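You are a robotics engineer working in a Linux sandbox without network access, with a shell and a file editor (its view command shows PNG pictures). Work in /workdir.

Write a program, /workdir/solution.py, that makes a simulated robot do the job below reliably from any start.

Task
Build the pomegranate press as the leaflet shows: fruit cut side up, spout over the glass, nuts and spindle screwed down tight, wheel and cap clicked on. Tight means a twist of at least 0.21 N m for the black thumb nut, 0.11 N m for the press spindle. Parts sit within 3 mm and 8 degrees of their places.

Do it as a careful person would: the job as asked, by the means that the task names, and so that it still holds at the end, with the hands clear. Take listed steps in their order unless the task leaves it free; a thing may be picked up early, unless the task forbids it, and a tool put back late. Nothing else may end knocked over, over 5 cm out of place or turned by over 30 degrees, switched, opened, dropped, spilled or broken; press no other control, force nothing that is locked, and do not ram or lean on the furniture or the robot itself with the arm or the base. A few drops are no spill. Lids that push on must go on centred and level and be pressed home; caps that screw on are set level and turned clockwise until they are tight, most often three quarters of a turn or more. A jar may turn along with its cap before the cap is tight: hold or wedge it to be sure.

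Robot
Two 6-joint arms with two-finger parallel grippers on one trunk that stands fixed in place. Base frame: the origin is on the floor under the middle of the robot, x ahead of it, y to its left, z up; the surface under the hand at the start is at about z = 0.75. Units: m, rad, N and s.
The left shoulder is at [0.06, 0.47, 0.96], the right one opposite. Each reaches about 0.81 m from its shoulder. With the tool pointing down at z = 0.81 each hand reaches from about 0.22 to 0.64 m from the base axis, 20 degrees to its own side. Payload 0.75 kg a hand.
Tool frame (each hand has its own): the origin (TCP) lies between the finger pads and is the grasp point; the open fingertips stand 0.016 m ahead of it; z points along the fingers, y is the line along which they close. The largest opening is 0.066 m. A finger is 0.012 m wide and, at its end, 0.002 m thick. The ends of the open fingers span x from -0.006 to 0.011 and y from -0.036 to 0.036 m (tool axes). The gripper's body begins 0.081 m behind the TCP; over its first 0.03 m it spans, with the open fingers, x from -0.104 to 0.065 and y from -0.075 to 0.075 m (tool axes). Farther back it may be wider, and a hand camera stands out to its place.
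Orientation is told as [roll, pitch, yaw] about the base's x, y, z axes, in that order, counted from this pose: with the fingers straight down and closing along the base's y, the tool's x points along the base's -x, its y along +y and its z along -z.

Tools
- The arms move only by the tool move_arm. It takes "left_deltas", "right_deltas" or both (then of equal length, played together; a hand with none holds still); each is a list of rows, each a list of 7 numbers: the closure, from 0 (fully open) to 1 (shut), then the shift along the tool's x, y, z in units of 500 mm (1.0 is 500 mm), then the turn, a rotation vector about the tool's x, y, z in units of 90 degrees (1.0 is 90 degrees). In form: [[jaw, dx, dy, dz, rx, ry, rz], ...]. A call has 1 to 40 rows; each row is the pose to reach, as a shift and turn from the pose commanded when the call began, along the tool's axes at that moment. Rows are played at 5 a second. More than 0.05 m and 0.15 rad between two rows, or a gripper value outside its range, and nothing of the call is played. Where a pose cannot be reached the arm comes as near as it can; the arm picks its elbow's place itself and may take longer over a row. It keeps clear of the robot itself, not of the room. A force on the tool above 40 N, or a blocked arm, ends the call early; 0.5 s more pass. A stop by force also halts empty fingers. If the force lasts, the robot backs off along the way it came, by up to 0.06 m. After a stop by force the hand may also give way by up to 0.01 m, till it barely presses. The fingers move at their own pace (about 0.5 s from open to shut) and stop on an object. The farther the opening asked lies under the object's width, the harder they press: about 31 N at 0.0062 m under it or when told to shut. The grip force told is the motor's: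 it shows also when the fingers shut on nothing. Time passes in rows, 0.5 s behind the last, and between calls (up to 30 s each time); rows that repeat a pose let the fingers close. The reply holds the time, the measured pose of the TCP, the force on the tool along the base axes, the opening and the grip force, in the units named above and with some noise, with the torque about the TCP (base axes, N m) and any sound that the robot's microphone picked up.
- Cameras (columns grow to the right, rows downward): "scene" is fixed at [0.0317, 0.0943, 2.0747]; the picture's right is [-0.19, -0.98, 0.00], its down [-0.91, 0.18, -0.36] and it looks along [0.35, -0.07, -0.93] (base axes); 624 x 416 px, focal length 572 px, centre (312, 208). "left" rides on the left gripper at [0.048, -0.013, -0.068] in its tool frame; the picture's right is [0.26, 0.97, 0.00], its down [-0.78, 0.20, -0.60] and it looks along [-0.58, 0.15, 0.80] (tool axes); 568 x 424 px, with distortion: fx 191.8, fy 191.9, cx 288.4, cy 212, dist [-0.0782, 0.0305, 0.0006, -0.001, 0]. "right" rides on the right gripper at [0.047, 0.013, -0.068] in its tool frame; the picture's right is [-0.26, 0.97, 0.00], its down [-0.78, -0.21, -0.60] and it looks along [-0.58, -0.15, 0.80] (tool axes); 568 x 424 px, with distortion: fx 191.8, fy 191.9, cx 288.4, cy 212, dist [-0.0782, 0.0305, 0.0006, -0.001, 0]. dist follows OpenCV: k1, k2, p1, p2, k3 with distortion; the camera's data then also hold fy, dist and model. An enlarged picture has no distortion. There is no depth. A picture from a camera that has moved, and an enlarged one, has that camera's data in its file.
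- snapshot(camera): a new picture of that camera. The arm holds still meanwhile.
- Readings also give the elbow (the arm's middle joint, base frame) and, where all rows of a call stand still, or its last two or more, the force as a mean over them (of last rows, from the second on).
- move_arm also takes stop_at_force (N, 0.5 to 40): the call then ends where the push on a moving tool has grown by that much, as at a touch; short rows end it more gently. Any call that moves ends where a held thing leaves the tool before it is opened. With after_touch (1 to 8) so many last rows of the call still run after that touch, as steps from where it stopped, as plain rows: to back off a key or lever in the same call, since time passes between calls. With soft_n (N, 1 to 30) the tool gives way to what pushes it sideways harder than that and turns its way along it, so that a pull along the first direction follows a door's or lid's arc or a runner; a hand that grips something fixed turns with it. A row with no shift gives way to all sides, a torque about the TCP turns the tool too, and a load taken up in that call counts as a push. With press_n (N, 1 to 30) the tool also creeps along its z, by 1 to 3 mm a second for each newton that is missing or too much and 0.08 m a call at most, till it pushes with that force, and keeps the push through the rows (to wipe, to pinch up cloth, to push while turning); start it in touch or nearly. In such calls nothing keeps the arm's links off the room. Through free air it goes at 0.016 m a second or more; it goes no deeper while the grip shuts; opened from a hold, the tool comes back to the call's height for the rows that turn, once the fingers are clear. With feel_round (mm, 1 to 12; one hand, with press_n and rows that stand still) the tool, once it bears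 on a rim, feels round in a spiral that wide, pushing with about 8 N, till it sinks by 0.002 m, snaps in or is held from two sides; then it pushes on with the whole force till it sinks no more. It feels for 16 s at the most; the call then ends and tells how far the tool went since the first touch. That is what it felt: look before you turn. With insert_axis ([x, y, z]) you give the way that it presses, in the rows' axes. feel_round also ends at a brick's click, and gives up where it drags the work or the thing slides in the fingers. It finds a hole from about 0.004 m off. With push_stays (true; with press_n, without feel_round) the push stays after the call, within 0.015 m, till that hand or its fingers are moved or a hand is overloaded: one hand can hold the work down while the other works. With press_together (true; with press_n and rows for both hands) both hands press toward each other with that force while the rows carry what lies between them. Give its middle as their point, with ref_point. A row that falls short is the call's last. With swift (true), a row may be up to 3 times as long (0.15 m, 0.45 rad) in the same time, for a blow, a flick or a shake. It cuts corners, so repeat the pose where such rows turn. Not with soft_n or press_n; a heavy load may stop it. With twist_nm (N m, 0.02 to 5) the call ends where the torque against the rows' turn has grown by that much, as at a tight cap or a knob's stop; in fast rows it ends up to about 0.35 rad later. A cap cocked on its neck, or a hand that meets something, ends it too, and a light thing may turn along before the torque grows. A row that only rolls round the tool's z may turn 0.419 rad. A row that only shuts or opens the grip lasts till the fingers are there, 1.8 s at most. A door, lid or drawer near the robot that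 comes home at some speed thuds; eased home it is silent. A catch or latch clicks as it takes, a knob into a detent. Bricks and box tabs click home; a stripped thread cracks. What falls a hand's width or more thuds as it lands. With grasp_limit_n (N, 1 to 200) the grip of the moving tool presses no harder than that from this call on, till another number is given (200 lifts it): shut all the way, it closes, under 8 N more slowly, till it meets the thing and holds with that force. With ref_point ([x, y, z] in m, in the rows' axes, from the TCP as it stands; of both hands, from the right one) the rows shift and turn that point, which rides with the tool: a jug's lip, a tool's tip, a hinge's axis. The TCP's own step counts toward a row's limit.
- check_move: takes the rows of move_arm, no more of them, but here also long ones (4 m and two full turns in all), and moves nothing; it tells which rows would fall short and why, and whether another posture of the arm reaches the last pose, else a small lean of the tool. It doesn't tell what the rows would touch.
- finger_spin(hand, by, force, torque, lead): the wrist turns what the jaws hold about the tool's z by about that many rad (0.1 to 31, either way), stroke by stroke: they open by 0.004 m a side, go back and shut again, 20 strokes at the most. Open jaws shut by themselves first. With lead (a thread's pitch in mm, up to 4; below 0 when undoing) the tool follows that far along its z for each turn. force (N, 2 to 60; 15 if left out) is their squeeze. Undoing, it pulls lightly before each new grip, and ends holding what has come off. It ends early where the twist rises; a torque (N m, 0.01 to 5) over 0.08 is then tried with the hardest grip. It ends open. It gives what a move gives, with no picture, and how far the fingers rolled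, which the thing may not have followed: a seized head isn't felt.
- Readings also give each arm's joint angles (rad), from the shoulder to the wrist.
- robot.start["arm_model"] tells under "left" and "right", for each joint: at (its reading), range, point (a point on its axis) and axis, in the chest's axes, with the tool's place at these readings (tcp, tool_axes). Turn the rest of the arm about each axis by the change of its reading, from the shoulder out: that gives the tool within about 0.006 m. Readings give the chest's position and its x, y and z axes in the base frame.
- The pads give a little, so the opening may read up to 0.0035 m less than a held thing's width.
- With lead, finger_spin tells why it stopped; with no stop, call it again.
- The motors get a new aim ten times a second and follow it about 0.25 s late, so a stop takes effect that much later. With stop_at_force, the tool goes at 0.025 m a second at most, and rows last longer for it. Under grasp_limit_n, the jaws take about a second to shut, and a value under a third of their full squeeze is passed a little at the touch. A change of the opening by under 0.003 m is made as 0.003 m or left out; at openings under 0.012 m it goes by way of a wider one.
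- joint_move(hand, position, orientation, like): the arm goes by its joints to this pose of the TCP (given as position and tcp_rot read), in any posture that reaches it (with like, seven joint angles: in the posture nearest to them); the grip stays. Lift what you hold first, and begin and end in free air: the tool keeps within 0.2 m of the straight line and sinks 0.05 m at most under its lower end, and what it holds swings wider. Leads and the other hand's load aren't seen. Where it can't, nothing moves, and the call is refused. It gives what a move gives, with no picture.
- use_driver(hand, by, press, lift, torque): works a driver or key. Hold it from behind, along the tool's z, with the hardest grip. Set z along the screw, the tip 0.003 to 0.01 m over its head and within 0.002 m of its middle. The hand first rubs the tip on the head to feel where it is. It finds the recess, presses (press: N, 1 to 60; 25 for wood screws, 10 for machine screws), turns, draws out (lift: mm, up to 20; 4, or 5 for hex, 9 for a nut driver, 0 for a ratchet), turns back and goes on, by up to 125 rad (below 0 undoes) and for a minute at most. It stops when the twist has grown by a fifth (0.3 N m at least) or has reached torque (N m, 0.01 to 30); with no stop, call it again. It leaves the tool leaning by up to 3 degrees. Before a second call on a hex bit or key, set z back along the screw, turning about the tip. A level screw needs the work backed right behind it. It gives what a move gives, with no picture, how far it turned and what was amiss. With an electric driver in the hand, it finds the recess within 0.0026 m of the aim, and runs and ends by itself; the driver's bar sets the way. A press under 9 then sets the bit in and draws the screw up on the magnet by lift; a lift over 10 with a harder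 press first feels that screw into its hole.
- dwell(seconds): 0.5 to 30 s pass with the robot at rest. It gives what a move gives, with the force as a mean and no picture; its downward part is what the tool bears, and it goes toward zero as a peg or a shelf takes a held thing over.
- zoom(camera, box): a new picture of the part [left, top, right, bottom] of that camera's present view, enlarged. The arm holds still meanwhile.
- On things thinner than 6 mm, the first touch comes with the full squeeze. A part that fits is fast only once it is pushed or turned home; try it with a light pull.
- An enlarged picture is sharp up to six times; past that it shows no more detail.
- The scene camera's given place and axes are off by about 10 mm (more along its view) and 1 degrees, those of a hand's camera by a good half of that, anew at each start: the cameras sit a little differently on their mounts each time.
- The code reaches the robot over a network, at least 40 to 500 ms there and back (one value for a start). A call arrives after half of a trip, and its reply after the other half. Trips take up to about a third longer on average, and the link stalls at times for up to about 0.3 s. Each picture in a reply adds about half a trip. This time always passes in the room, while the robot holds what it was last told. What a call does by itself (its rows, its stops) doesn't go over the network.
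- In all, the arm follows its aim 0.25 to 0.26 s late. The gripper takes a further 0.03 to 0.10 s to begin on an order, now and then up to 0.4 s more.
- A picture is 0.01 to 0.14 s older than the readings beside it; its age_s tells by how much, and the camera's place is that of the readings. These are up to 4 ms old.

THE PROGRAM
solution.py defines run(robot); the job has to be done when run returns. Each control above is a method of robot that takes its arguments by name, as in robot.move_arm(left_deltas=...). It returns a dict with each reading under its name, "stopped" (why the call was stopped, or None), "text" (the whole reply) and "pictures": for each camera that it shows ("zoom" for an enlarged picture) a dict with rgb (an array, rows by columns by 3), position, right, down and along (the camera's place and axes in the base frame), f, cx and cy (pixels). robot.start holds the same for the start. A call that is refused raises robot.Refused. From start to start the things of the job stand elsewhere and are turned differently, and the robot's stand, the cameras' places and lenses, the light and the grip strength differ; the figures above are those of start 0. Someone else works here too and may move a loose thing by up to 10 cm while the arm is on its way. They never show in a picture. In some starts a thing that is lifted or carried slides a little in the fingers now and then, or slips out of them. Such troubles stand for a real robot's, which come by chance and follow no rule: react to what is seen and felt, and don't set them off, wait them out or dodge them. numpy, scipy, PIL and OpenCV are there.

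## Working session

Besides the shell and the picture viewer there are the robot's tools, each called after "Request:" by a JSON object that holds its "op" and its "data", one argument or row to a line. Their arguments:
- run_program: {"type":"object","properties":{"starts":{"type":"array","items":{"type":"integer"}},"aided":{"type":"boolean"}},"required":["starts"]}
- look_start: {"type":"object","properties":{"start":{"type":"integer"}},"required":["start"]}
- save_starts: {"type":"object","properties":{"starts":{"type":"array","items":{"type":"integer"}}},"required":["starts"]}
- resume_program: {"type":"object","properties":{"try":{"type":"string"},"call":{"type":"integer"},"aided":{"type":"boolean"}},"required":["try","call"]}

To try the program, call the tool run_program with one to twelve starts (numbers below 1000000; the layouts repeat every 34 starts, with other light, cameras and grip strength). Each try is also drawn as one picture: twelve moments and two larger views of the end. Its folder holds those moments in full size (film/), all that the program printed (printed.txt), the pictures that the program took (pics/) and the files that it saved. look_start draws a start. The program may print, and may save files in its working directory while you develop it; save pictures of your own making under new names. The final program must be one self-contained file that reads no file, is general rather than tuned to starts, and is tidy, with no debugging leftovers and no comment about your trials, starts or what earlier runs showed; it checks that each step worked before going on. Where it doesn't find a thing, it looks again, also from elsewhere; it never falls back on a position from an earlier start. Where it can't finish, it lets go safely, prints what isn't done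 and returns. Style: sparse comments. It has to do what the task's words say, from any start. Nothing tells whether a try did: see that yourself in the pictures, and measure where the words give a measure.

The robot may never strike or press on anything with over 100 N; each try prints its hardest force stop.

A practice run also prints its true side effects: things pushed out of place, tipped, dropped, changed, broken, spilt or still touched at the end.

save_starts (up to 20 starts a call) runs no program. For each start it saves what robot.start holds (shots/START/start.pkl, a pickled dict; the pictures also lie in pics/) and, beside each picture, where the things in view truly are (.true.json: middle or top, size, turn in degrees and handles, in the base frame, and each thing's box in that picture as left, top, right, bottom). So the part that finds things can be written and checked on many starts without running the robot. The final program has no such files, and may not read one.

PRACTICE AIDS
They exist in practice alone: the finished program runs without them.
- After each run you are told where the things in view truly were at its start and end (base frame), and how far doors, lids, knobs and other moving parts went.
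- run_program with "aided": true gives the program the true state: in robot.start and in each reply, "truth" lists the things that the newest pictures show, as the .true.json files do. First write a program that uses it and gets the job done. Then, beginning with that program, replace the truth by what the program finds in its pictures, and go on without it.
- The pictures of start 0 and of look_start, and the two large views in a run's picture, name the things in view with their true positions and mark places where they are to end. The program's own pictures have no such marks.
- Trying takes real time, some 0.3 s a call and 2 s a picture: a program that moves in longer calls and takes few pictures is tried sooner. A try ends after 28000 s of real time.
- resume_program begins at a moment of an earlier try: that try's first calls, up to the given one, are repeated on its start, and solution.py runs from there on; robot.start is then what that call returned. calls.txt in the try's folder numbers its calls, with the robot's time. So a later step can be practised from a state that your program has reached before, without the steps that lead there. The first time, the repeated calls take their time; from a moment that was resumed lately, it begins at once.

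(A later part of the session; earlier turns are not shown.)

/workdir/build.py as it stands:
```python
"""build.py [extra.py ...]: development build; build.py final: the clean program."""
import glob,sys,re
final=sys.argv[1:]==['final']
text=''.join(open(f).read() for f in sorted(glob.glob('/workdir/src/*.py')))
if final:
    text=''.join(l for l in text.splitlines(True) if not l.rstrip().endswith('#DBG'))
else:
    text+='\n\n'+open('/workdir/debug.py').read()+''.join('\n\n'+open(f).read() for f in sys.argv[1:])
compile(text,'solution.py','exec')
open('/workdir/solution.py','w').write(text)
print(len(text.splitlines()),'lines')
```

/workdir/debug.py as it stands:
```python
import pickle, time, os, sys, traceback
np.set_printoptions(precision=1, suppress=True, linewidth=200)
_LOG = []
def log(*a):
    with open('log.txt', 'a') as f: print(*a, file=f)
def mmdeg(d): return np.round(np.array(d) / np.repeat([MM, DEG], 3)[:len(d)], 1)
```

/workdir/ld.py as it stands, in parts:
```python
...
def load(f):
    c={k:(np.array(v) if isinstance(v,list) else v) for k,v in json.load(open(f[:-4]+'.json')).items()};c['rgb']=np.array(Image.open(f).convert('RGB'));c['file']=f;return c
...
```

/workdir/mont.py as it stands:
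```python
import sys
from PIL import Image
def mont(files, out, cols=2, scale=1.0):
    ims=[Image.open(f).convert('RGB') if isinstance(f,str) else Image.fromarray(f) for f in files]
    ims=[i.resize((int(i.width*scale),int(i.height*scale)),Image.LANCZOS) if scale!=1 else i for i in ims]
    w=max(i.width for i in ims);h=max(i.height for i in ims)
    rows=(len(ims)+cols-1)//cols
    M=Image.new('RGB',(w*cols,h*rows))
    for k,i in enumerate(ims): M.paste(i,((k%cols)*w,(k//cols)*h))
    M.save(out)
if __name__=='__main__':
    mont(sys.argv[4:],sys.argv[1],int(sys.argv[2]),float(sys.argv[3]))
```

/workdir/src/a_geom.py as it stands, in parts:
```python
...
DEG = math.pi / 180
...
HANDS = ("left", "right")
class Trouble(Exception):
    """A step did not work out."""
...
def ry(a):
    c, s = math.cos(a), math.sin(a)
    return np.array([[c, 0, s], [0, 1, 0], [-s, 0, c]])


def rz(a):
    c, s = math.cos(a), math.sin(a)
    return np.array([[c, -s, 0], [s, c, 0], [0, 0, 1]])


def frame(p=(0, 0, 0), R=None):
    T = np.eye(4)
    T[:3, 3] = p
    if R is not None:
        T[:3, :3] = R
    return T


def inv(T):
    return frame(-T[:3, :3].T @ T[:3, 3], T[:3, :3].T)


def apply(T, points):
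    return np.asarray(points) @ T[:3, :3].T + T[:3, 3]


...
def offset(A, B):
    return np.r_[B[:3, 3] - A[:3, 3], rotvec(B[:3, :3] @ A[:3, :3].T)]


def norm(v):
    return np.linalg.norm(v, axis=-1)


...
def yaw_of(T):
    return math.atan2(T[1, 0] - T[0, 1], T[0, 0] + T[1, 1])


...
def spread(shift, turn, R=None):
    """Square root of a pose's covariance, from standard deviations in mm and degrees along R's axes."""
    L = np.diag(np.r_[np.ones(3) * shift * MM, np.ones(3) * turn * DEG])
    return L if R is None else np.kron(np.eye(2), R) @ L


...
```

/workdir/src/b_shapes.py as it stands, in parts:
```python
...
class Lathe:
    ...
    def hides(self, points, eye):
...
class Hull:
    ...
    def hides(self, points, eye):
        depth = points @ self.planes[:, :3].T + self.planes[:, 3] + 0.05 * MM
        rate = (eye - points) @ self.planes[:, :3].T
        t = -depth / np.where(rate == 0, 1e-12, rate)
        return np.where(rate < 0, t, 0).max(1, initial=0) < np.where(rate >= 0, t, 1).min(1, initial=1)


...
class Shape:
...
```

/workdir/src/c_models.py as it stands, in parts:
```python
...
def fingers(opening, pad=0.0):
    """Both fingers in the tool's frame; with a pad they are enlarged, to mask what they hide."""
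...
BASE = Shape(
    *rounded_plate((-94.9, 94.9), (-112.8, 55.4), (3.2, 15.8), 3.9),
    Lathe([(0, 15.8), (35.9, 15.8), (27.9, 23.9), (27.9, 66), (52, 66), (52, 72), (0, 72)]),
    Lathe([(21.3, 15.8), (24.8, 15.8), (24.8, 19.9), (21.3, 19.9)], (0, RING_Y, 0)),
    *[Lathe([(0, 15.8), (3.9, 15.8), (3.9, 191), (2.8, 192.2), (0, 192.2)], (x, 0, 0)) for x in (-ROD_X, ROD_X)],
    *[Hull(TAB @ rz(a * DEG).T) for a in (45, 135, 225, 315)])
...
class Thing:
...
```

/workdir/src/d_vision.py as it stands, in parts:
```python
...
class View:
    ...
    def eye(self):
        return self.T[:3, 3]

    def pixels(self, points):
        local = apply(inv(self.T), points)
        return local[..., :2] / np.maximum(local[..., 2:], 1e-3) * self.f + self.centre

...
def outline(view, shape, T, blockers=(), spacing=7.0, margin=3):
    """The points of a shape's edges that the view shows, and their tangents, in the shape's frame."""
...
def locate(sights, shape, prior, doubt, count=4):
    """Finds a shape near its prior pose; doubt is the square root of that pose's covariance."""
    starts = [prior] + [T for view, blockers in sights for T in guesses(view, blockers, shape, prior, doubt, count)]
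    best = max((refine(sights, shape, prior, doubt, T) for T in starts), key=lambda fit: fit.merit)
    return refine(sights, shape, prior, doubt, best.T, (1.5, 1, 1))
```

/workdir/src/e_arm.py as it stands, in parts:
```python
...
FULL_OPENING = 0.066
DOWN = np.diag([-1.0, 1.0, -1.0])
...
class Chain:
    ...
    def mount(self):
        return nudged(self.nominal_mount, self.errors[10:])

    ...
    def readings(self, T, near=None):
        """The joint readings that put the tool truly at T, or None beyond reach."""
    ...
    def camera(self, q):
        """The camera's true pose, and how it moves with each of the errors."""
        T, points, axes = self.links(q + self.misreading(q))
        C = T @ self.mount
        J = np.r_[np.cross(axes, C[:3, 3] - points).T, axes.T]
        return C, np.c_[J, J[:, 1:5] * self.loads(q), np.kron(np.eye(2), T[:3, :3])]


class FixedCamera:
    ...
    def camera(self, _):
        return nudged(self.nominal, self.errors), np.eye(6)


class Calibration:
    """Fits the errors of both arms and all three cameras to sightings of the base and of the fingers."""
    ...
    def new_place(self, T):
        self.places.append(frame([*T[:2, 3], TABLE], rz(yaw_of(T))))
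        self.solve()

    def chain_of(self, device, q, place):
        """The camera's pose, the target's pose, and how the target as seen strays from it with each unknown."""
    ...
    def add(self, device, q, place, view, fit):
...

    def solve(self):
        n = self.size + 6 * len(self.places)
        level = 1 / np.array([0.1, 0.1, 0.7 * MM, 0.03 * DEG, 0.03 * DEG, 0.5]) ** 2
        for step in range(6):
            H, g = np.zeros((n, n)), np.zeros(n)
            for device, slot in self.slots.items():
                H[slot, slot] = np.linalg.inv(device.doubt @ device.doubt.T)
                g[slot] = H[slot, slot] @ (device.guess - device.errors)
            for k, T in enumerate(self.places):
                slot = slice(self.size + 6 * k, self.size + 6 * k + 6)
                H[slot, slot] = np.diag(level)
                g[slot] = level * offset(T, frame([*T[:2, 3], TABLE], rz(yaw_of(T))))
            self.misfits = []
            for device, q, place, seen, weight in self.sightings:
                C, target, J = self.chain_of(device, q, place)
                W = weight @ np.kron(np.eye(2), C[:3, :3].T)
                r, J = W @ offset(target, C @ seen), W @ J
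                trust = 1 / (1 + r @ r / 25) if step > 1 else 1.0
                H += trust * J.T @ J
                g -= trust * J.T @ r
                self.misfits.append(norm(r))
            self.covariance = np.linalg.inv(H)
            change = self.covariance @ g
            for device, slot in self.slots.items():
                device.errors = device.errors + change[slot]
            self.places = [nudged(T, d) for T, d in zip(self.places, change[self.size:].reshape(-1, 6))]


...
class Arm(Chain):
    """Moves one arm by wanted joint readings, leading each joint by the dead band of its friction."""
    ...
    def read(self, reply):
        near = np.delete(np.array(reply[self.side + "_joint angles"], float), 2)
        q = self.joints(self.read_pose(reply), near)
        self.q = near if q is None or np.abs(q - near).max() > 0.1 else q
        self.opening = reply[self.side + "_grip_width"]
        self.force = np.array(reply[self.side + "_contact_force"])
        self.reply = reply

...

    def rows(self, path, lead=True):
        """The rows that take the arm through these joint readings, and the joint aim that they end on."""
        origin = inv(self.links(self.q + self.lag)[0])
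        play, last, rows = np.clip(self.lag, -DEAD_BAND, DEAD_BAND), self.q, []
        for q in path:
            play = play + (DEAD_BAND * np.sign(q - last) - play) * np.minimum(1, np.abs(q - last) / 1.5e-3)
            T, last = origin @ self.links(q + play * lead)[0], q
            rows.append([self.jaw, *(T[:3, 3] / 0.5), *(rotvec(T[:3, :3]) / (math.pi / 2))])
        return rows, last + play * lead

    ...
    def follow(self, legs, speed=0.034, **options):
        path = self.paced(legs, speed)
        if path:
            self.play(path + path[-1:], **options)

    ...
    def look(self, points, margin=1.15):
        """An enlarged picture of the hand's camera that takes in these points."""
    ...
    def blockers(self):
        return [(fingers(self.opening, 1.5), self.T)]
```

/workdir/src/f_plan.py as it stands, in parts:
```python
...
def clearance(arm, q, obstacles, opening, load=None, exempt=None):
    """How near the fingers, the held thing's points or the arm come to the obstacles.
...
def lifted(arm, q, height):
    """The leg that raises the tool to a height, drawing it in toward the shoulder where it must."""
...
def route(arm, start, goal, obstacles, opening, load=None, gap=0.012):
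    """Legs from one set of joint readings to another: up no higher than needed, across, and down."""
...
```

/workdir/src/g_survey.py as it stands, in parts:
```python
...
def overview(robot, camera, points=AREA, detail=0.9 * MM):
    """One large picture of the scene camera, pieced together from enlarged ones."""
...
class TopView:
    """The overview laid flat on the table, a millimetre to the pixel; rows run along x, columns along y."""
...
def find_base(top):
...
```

View /workdir/runs/010_start0/film.png

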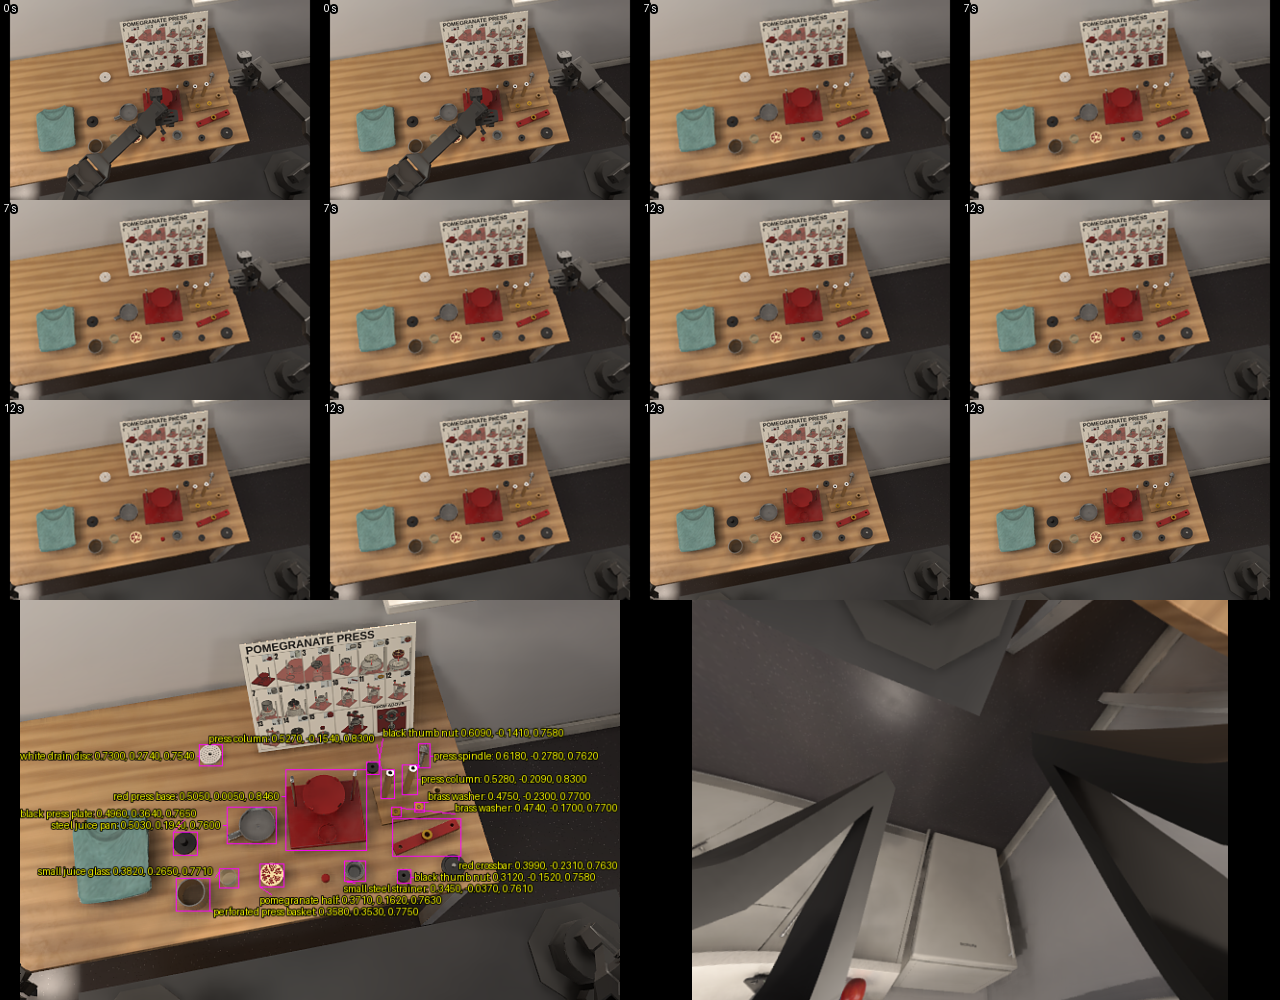

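```bash
cd /workdir && cat > src/h_cell.py <<'EOF'


# ---------------------------------------------------------------- the workplace

BEAM = np.array([[0.0, 0, 0.18, 0.7, 0, 0, 0, 0.85, 1, 0]])


def hand_pose(point, azimuth, tilt, grip=(0, 0, 0)):
    """The tool's pose with `grip` at the point; a positive tilt leans the hand back, away from the azimuth."""
    return frame(point, rz(azimuth) @ ry(-tilt) @ DOWN) @ frame(-np.array(grip, float))


class Cell:
    """Knows the arms, the cameras and where the things are."""

    def __init__(self, robot):
        self.robot = robot
        self.arms = [Arm(robot, side) for side in HANDS]
        self.camera = FixedCamera(robot.start["pictures"]["scene"])
        self.calibration = Calibration([*self.arms, self.camera])
        self.base = Thing("base")
        self.things = [self.base]
        self.clutter = BEAM

    def obstacles(self, *without):
        away = [*without, *(arm.held for arm in self.arms)]
        return np.vstack([self.clutter] + [t.obstacles() for t in self.things if t.T is not None and t not in away])

    def rest(self, arm):
        return arm.readings(hand_pose((0.15, -0.62 * arm.sign, 1.08), -0.9 * arm.sign, 0))

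    def park(self, arm):
        if norm(arm.q - self.rest(arm)) > 0.1:
            self.travel(arm, self.rest(arm))

    def travel(self, arm, goal, **options):
        for other in self.arms:
            if other is not arm:
                self.park(other)
        legs = route(arm, arm.q, goal, self.obstacles(), arm.opening, arm.load(), **options)
        if legs is None:
            raise Trouble(f"no free way for the {arm.side} arm")
        arm.follow(legs)

    def make_room(self):
        for arm in self.arms:
            up, _ = lifted(arm, arm.q, 1.06)
            up = up or [arm.q]
            arm.follow([up, list(np.linspace(up[-1], self.rest(arm), 40))])

    def viewpoints(self, arm):
        """Joint readings, well above everything, from which the hand's camera shows the base."""
        random, found = np.random.default_rng(1), []
        marks = apply(self.base.T, BASE.corners)
        for _ in range(3000):
            point = self.base.T[:3, 3] + random.uniform((-0.26, -0.22, 0.25), (0, 0.22, 0.32))
            T = hand_pose(point, random.uniform(-2.2, 2.2), random.uniform(-35, 50) * DEG)
            q = arm.readings(T) if 0.28 < point[0] < 0.56 else None
            if q is None or q[2] < 0.6 or abs(q[3]) > 1.3 or abs(q[5]) > 2.6 or q[4] < 0.4:
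                continue
            local = apply(inv(arm.camera(q)[0]), marks)
            if (np.abs(local[:, :2]) < (0.95, 0.75) * local[:, 2:]).all():
                found.append(q)
        return [q for q in found[:200] if clearance(arm, q, self.obstacles(), FULL_OPENING) > 0.04]

    def sight_base(self, arm):
        calibration, place = self.calibration, len(self.calibration.places) - 1
        T, doubt = calibration.places[place], calibration.doubt(arm, arm.q, place)
        blur = 2 * norm(doubt[:3]).max()
        view = arm.look(np.vstack([apply(T, BASE.corners) + d for d in np.r_[np.eye(3), -np.eye(3)] * blur]), 1.05)
        fit = locate([(view, arm.blockers())], BASE, T, doubt, 6)
        keep(view, [(BASE, fit.T)], "cal")  #DBG
        log(f"sight {arm.side} score {fit.score:.2f} n {fit.count} surprise {fit.surprise:.1f} {mmdeg(offset(T, fit.T))}")  #DBG
        if fit.score < 0.4 or fit.count < 60:
            return False
        calibration.add(arm, arm.q, place, view, fit)
        self.base.T = calibration.places[place]
        return True

    def sight_fingers(self, arm):
        shape = Shape(*fingers(arm.opening).solids[::2])
        view = arm.look(apply(arm.T, [(x, y, z) for x in (-0.01, 0.02) for y in (-0.045, 0.045) for z in (-0.015, 0.02)]))
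        fit = locate([(view, ())], shape, arm.T, self.calibration.doubt(arm, arm.q, None))
        keep(view, [(shape, fit.T)], "fingers")  #DBG
        log(f"fingers {arm.side} score {fit.score:.2f} n {fit.count} surprise {fit.surprise:.1f} {mmdeg(offset(arm.T, fit.T))}")  #DBG
        if fit.score > 0.4:
            self.calibration.add(arm, arm.q, None, view, fit)

    def calibrate(self, arm, views=7):
        """Looks at the base from the postures that tell the most about the arm's errors."""
        calibration, options, done = self.calibration, self.viewpoints(arm), 0

        def worth(q):
            C, target, J = calibration.chain_of(arm, q, len(calibration.places) - 1)
            far = norm(C[:3, 3] - target[:3, 3]) / 0.3
            J = np.linalg.solve(spread(0.5 * far ** 2, 0.15 * far), J)
            return np.linalg.slogdet(np.eye(6) + J @ calibration.covariance @ J.T)[1] - 0.2 * norm(q - arm.q)

        for _ in range(min(views + 5, len(options))):
            q = options.pop(max(range(len(options)), key=lambda k: worth(options[k])))
            self.travel(arm, q, gap=0.035)
            done += self.sight_base(arm)
            if done in (4, 6):
                self.sight_fingers(arm)
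            if done == views:
                return
        raise Trouble(f"the {arm.side} camera does not find the base")

    def get_bearings(self):
        self.make_room()
        view = overview(self.robot, self.camera)
        pickle.dump(dict(rgb=view.rgb, f=view.f, cx=view.centre[0] + .5, cy=view.centre[1] + .5, T=view.T), open('over.pkl', 'wb'))  #DBG
        fit = find_base(TopView(view))
        if fit is None:
            raise Trouble("the base is not to be seen")
        self.calibration.new_place(fit.T)
        self.calibration.add(self.camera, None, 0, view, fit)
        self.base.T = self.calibration.places[0]
        for arm in self.arms:
            self.calibrate(arm)
EOF
python - <<'EOF'
import re
p='/workdir/src/e_arm.py';s=open(p).read()
s=s.replace('''    def rows(self, path, lead=True):''','''    def load(self):
        return None if self.held is None else apply(self.grip, self.held.kind.skin)

    def rows(self, path, lead=True):''')
open(p,'w').write(s)
EOF
cat >> debug.py <<'EOF'
_N = [0]
def keep(view, items, tag):
    img = view.rgb.copy()
    for (shape, T), col in zip(items, itertools.cycle([(0, 255, 0), (0, 255, 255), (255, 0, 255), (255, 255, 0)])):
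        p, _ = outline(view, shape, T, (), 5)
        for u in np.round(view.pixels(apply(T, p))).astype(int): img[u[1], u[0]] = col
    os.makedirs('k', exist_ok=True); _N[0] += 1
    cv2.imwrite(f'k/{_N[0]:03d}_{tag}.png', img[::-1, ::-1, ::-1])
    pickle.dump(dict(jpg=cv2.imencode('.png', view.rgb)[1], f=view.f, cx=view.centre[0] + .5, cy=view.centre[1] + .5, T=view.T, poses=[T for _, T in items]), open(f'k/{_N[0]:03d}_{tag}.pkl', 'wb'))
    log(f'  [k {_N[0]}]')
EOF
cat > m_collect.py <<'EOF'
def run(robot):
    c = Cell(robot)
    try:
        c.get_bearings()
    except Exception:
        log(traceback.format_exc())
    log('misfits', np.array(c.calibration.misfits))
    for a in c.arms: log(a.side, a.errors[:10] * 1e3, mmdeg(a.errors[10:]))
    log('scene', mmdeg(c.camera.errors), 'base', c.base.T[:3, 3] * 1e3, yaw_of(c.base.T) / DEG, 'cpu', time.process_time())
    pickle.dump(dict(scene=c.camera.camera(None)[0], base=c.base.T, errors=[a.errors for a in c.arms]), open('cal.pkl', 'wb'))
EOF
python build.py m_collect.py
```

```text
1195 lines
```

Request:
{"op": "run_program", "data": {
  "starts": [0]
}}

```text
start 0: the program ran to its end; ended at 105 s after 59 calls; force stops 0; side effects: none; picture: runs/011_start0/film.png
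truly, at the start (base frame, m): red press base middle [0.505, 0.005, 0.846], turned -95.0 degrees; small juice glass middle [0.382, 0.265, 0.771], turned 33.0 degrees; small steel strainer middle [0.345, -0.037, 0.761], turned 24.0 degrees; steel juice pan middle [0.503, 0.194, 0.76], turned -165.0 degrees; white drain disc middle [0.73, 0.274, 0.754], turned 107.0 degrees; pomegranate half middle [0.371, 0.162, 0.763], turned 133.0 degrees; perforated press basket middle [0.358, 0.353, 0.775], turned -76.0 degrees; black press plate middle [0.496, 0.364, 0.765], turned 66.0 degrees; red crossbar middle [0.399, -0.231, 0.763], turned -78.0 degrees; press column middle [0.527, -0.154, 0.83], turned -89.0 degrees; brass washer middle [0.474, -0.17, 0.77], turned -89.0 degrees; press column middle [0.528, -0.209, 0.83], turned -89.0 degrees; brass washer middle [0.475, -0.23, 0.77], turned -89.0 degrees; black thumb nut middle [0.609, -0.141, 0.758], turned -152.0 degrees; black thumb nut middle [0.312, -0.152, 0.758], turned 76.0 degrees; press spindle middle [0.618, -0.278, 0.762], turned 153.0 degrees
truly, at the end (base frame, m): red press base middle [0.505, 0.005, 0.846], turned -95.0 degrees; small juice glass middle [0.382, 0.265, 0.771], turned 33.0 degrees; small steel strainer middle [0.345, -0.037, 0.761], turned 24.0 degrees; steel juice pan middle [0.503, 0.194, 0.76], turned -165.0 degrees; white drain disc middle [0.73, 0.274, 0.754], turned 107.0 degrees; pomegranate half middle [0.371, 0.162, 0.763], turned 133.0 degrees; perforated press basket middle [0.358, 0.353, 0.775], turned -76.0 degrees; black press plate middle [0.496, 0.364, 0.765], turned 66.0 degrees; red crossbar middle [0.399, -0.231, 0.763], turned -78.0 degrees; press column middle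 [0.527, -0.154, 0.83], turned -89.0 degrees; brass washer middle [0.474, -0.17, 0.77], turned -89.0 degrees; press column middle [0.528, -0.209, 0.83], turned -89.0 degrees; brass washer middle [0.475, -0.23, 0.77], turned -89.0 degrees; black thumb nut middle [0.609, -0.141, 0.758], turned -152.0 degrees; black thumb nut middle [0.312, -0.152, 0.758], turned 76.0 degrees; press spindle middle [0.618, -0.278, 0.762], turned 153.0 degrees
```

```bash
cd /workdir && grep -v '\[k' runs/011_start0/log.txt
```

```text
base [np.float64(0.17), np.float64(0.61), np.float64(0.18), np.float64(0.43)]
sight left score 0.41 n 274 surprise 4.3 [-11.7   2.5   4.8  -1.1   2.2   4.2]
sight left score 0.56 n 310 surprise 5.2 [ 7.7 -1.7  0.6 -0.3  0.5  0.8]
sight left score 0.55 n 612 surprise 14.1 [-9.8  2.3 -7.3 -0.1  0.8 -0. ]
sight left score 0.54 n 498 surprise 9.8 [-0.6 -1.2  2.1 -0.4  0.3  0.4]
fingers left score 0.63 n 209 surprise 21.0 [-3.4 -0.5  1.3 -0.  -0.2  0.2]
sight left score 0.63 n 530 surprise 2.1 [-0.3  0.2  0.8 -0.1  0.   0.1]
sight left score 0.64 n 426 surprise 8.7 [ 1.7  0.3  1.4 -0.1 -0.2  0.3]
fingers left score 0.66 n 215 surprise 1.3 [ 0.2  0.2 -0.1  0.1  0.1  0.1]
sight left score 0.62 n 556 surprise 1.9 [ 0.   0.1  0.9 -0.1 -0.1  0.1]
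sight right score 0.46 n 357 surprise 4.0 [ 3.4 10.1 22.1  1.9 -2.3  2.4]
sight right score 0.56 n 354 surprise 4.0 [-2.6 11.5  3.3  1.  -0.9 -0.2]
sight right score 0.51 n 326 surprise 0.7 [-1.7  1.  -0.8  0.   0.2  0.2]
sight right score 0.67 n 296 surprise 1.3 [-0.6  0.6  0.   0.  -0.1  0.2]
fingers right score 0.55 n 207 surprise 3.4 [ 0.1 -0.1 -0.9 -0.2 -0.3  0.5]
sight right score 0.53 n 507 surprise 1.3 [ 0.4  0.   0.1  0.  -0.2  0.1]
sight right score 0.55 n 447 surprise 0.9 [ 0.6 -0.3  0.2 -0.  -0.   0. ]
fingers right score 0.63 n 202 surprise 1.9 [ 0.1  0.   0.1  0.2 -0.   0. ]
sight right score 0.53 n 498 surprise 1.2 [ 0.4 -0.7  0.  -0.1 -0.1  0. ]
misfits [ 0.1 11.3  1.9  2.6  2.8  1.3  0.7  2.   1.1  1.1  1.6  1.   1.   0.8  0.9  1.2  0.7  1.2  1.5]
left [ 23.    1.1   4.2 -31.4  -3.9 -65.4   0.1  -2.7   0.4  -0.8] [-1.6 -1.9  3.9 -0.  -0.   0.5]
right [-13.5   4.3   5.2   5.9  47.3  29.7  -0.   -2.6  -3.2   0.9] [-11.8  -0.2   9.5   0.5   0.2   0.6]
scene [ 0.9  0.3 -1.4  0.5 -0.4  0. ] base [531.9  -1.5 750.1] -95.23817263479211 cpu 6.967239438
```

```bash
cd /workdir && python mont.py v/a.png 3 0.85 runs/011_start0/k/00{1,2,3,5,6}_*.png runs/011_start0/k/010_*.png
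```

```text
(no output)
```

View /workdir/v/a.png

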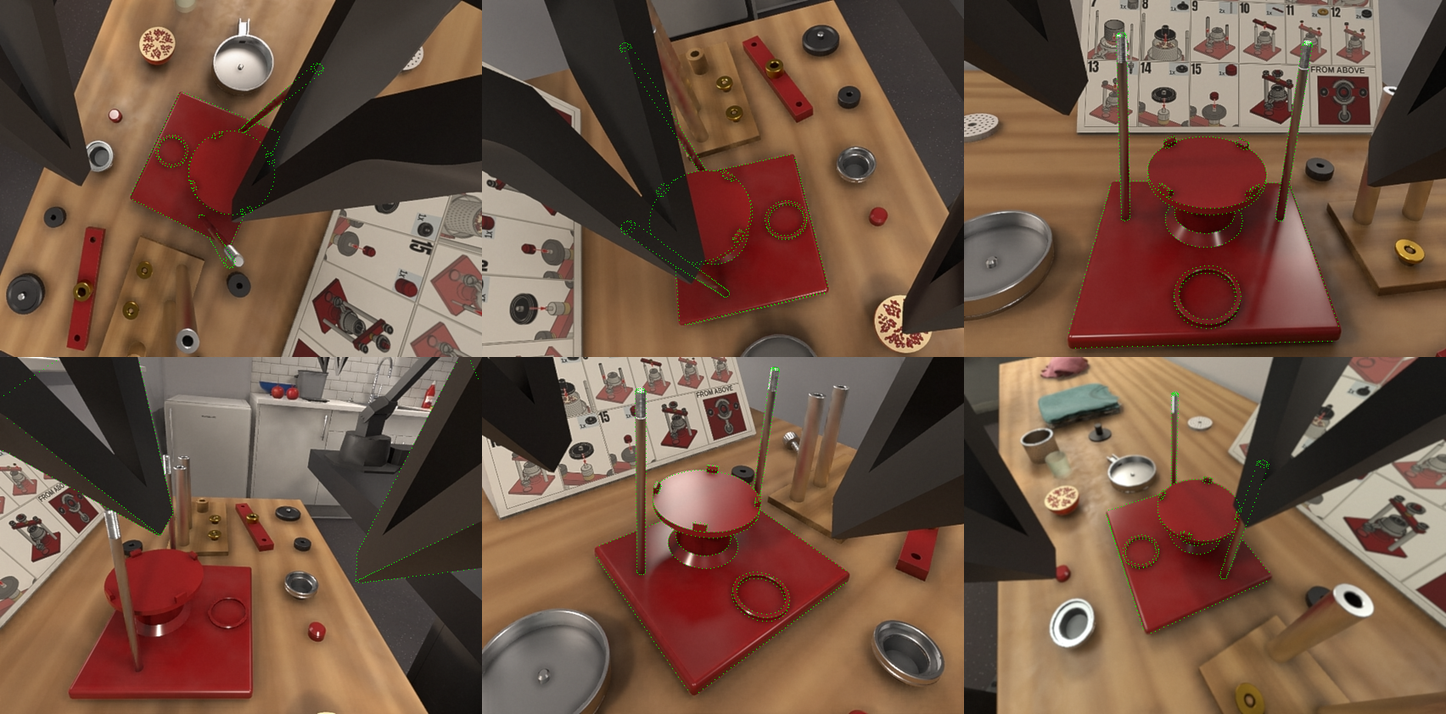

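```bash
cd /workdir && python - <<'EOF'
p='/workdir/src/h_cell.py';s=open(p).read()
s=s.replace('''        marks = apply(self.base.T, BASE.corners)
        for _ in range(3000):''','''        marks, hand = apply(self.base.T, self.base.kind.skin[::9]), fingers(FULL_OPENING, 3)
        for _ in range(4000):''')
s=s.replace('''            if (np.abs(local[:, :2]) < (0.95, 0.75) * local[:, 2:]).all():
                found.append(q)''','''            if (np.abs(local[:, :2]) < (0.95, 0.75) * local[:, 2:]).all():
                if hand.hides(apply(inv(T), marks), arm.mount[:3, 3]).mean() < 0.1:
                    found.append(q)''')
s=s.replace('''            if done == views:
                return
''','''            if done == views:
                return calibration.weed()
''')
s=s.replace('''        self.base.T = calibration.places[place]
        return True''','''        self.base.T = calibration.places[place]
        return True''')
open(p,'w').write(s)
p='/workdir/src/e_arm.py';s=open(p).read()
s=s.replace('''    def solve(self):
        n = ''','''    def weed(self):
        self.sightings = [s for s, misfit in zip(self.sightings, self.misfits) if misfit < 5]
        self.solve()

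    def solve(self):
        n = ''')
open(p,'w').write(s)
EOF
python build.py m_collect.py
```

```text
1200 lines
```

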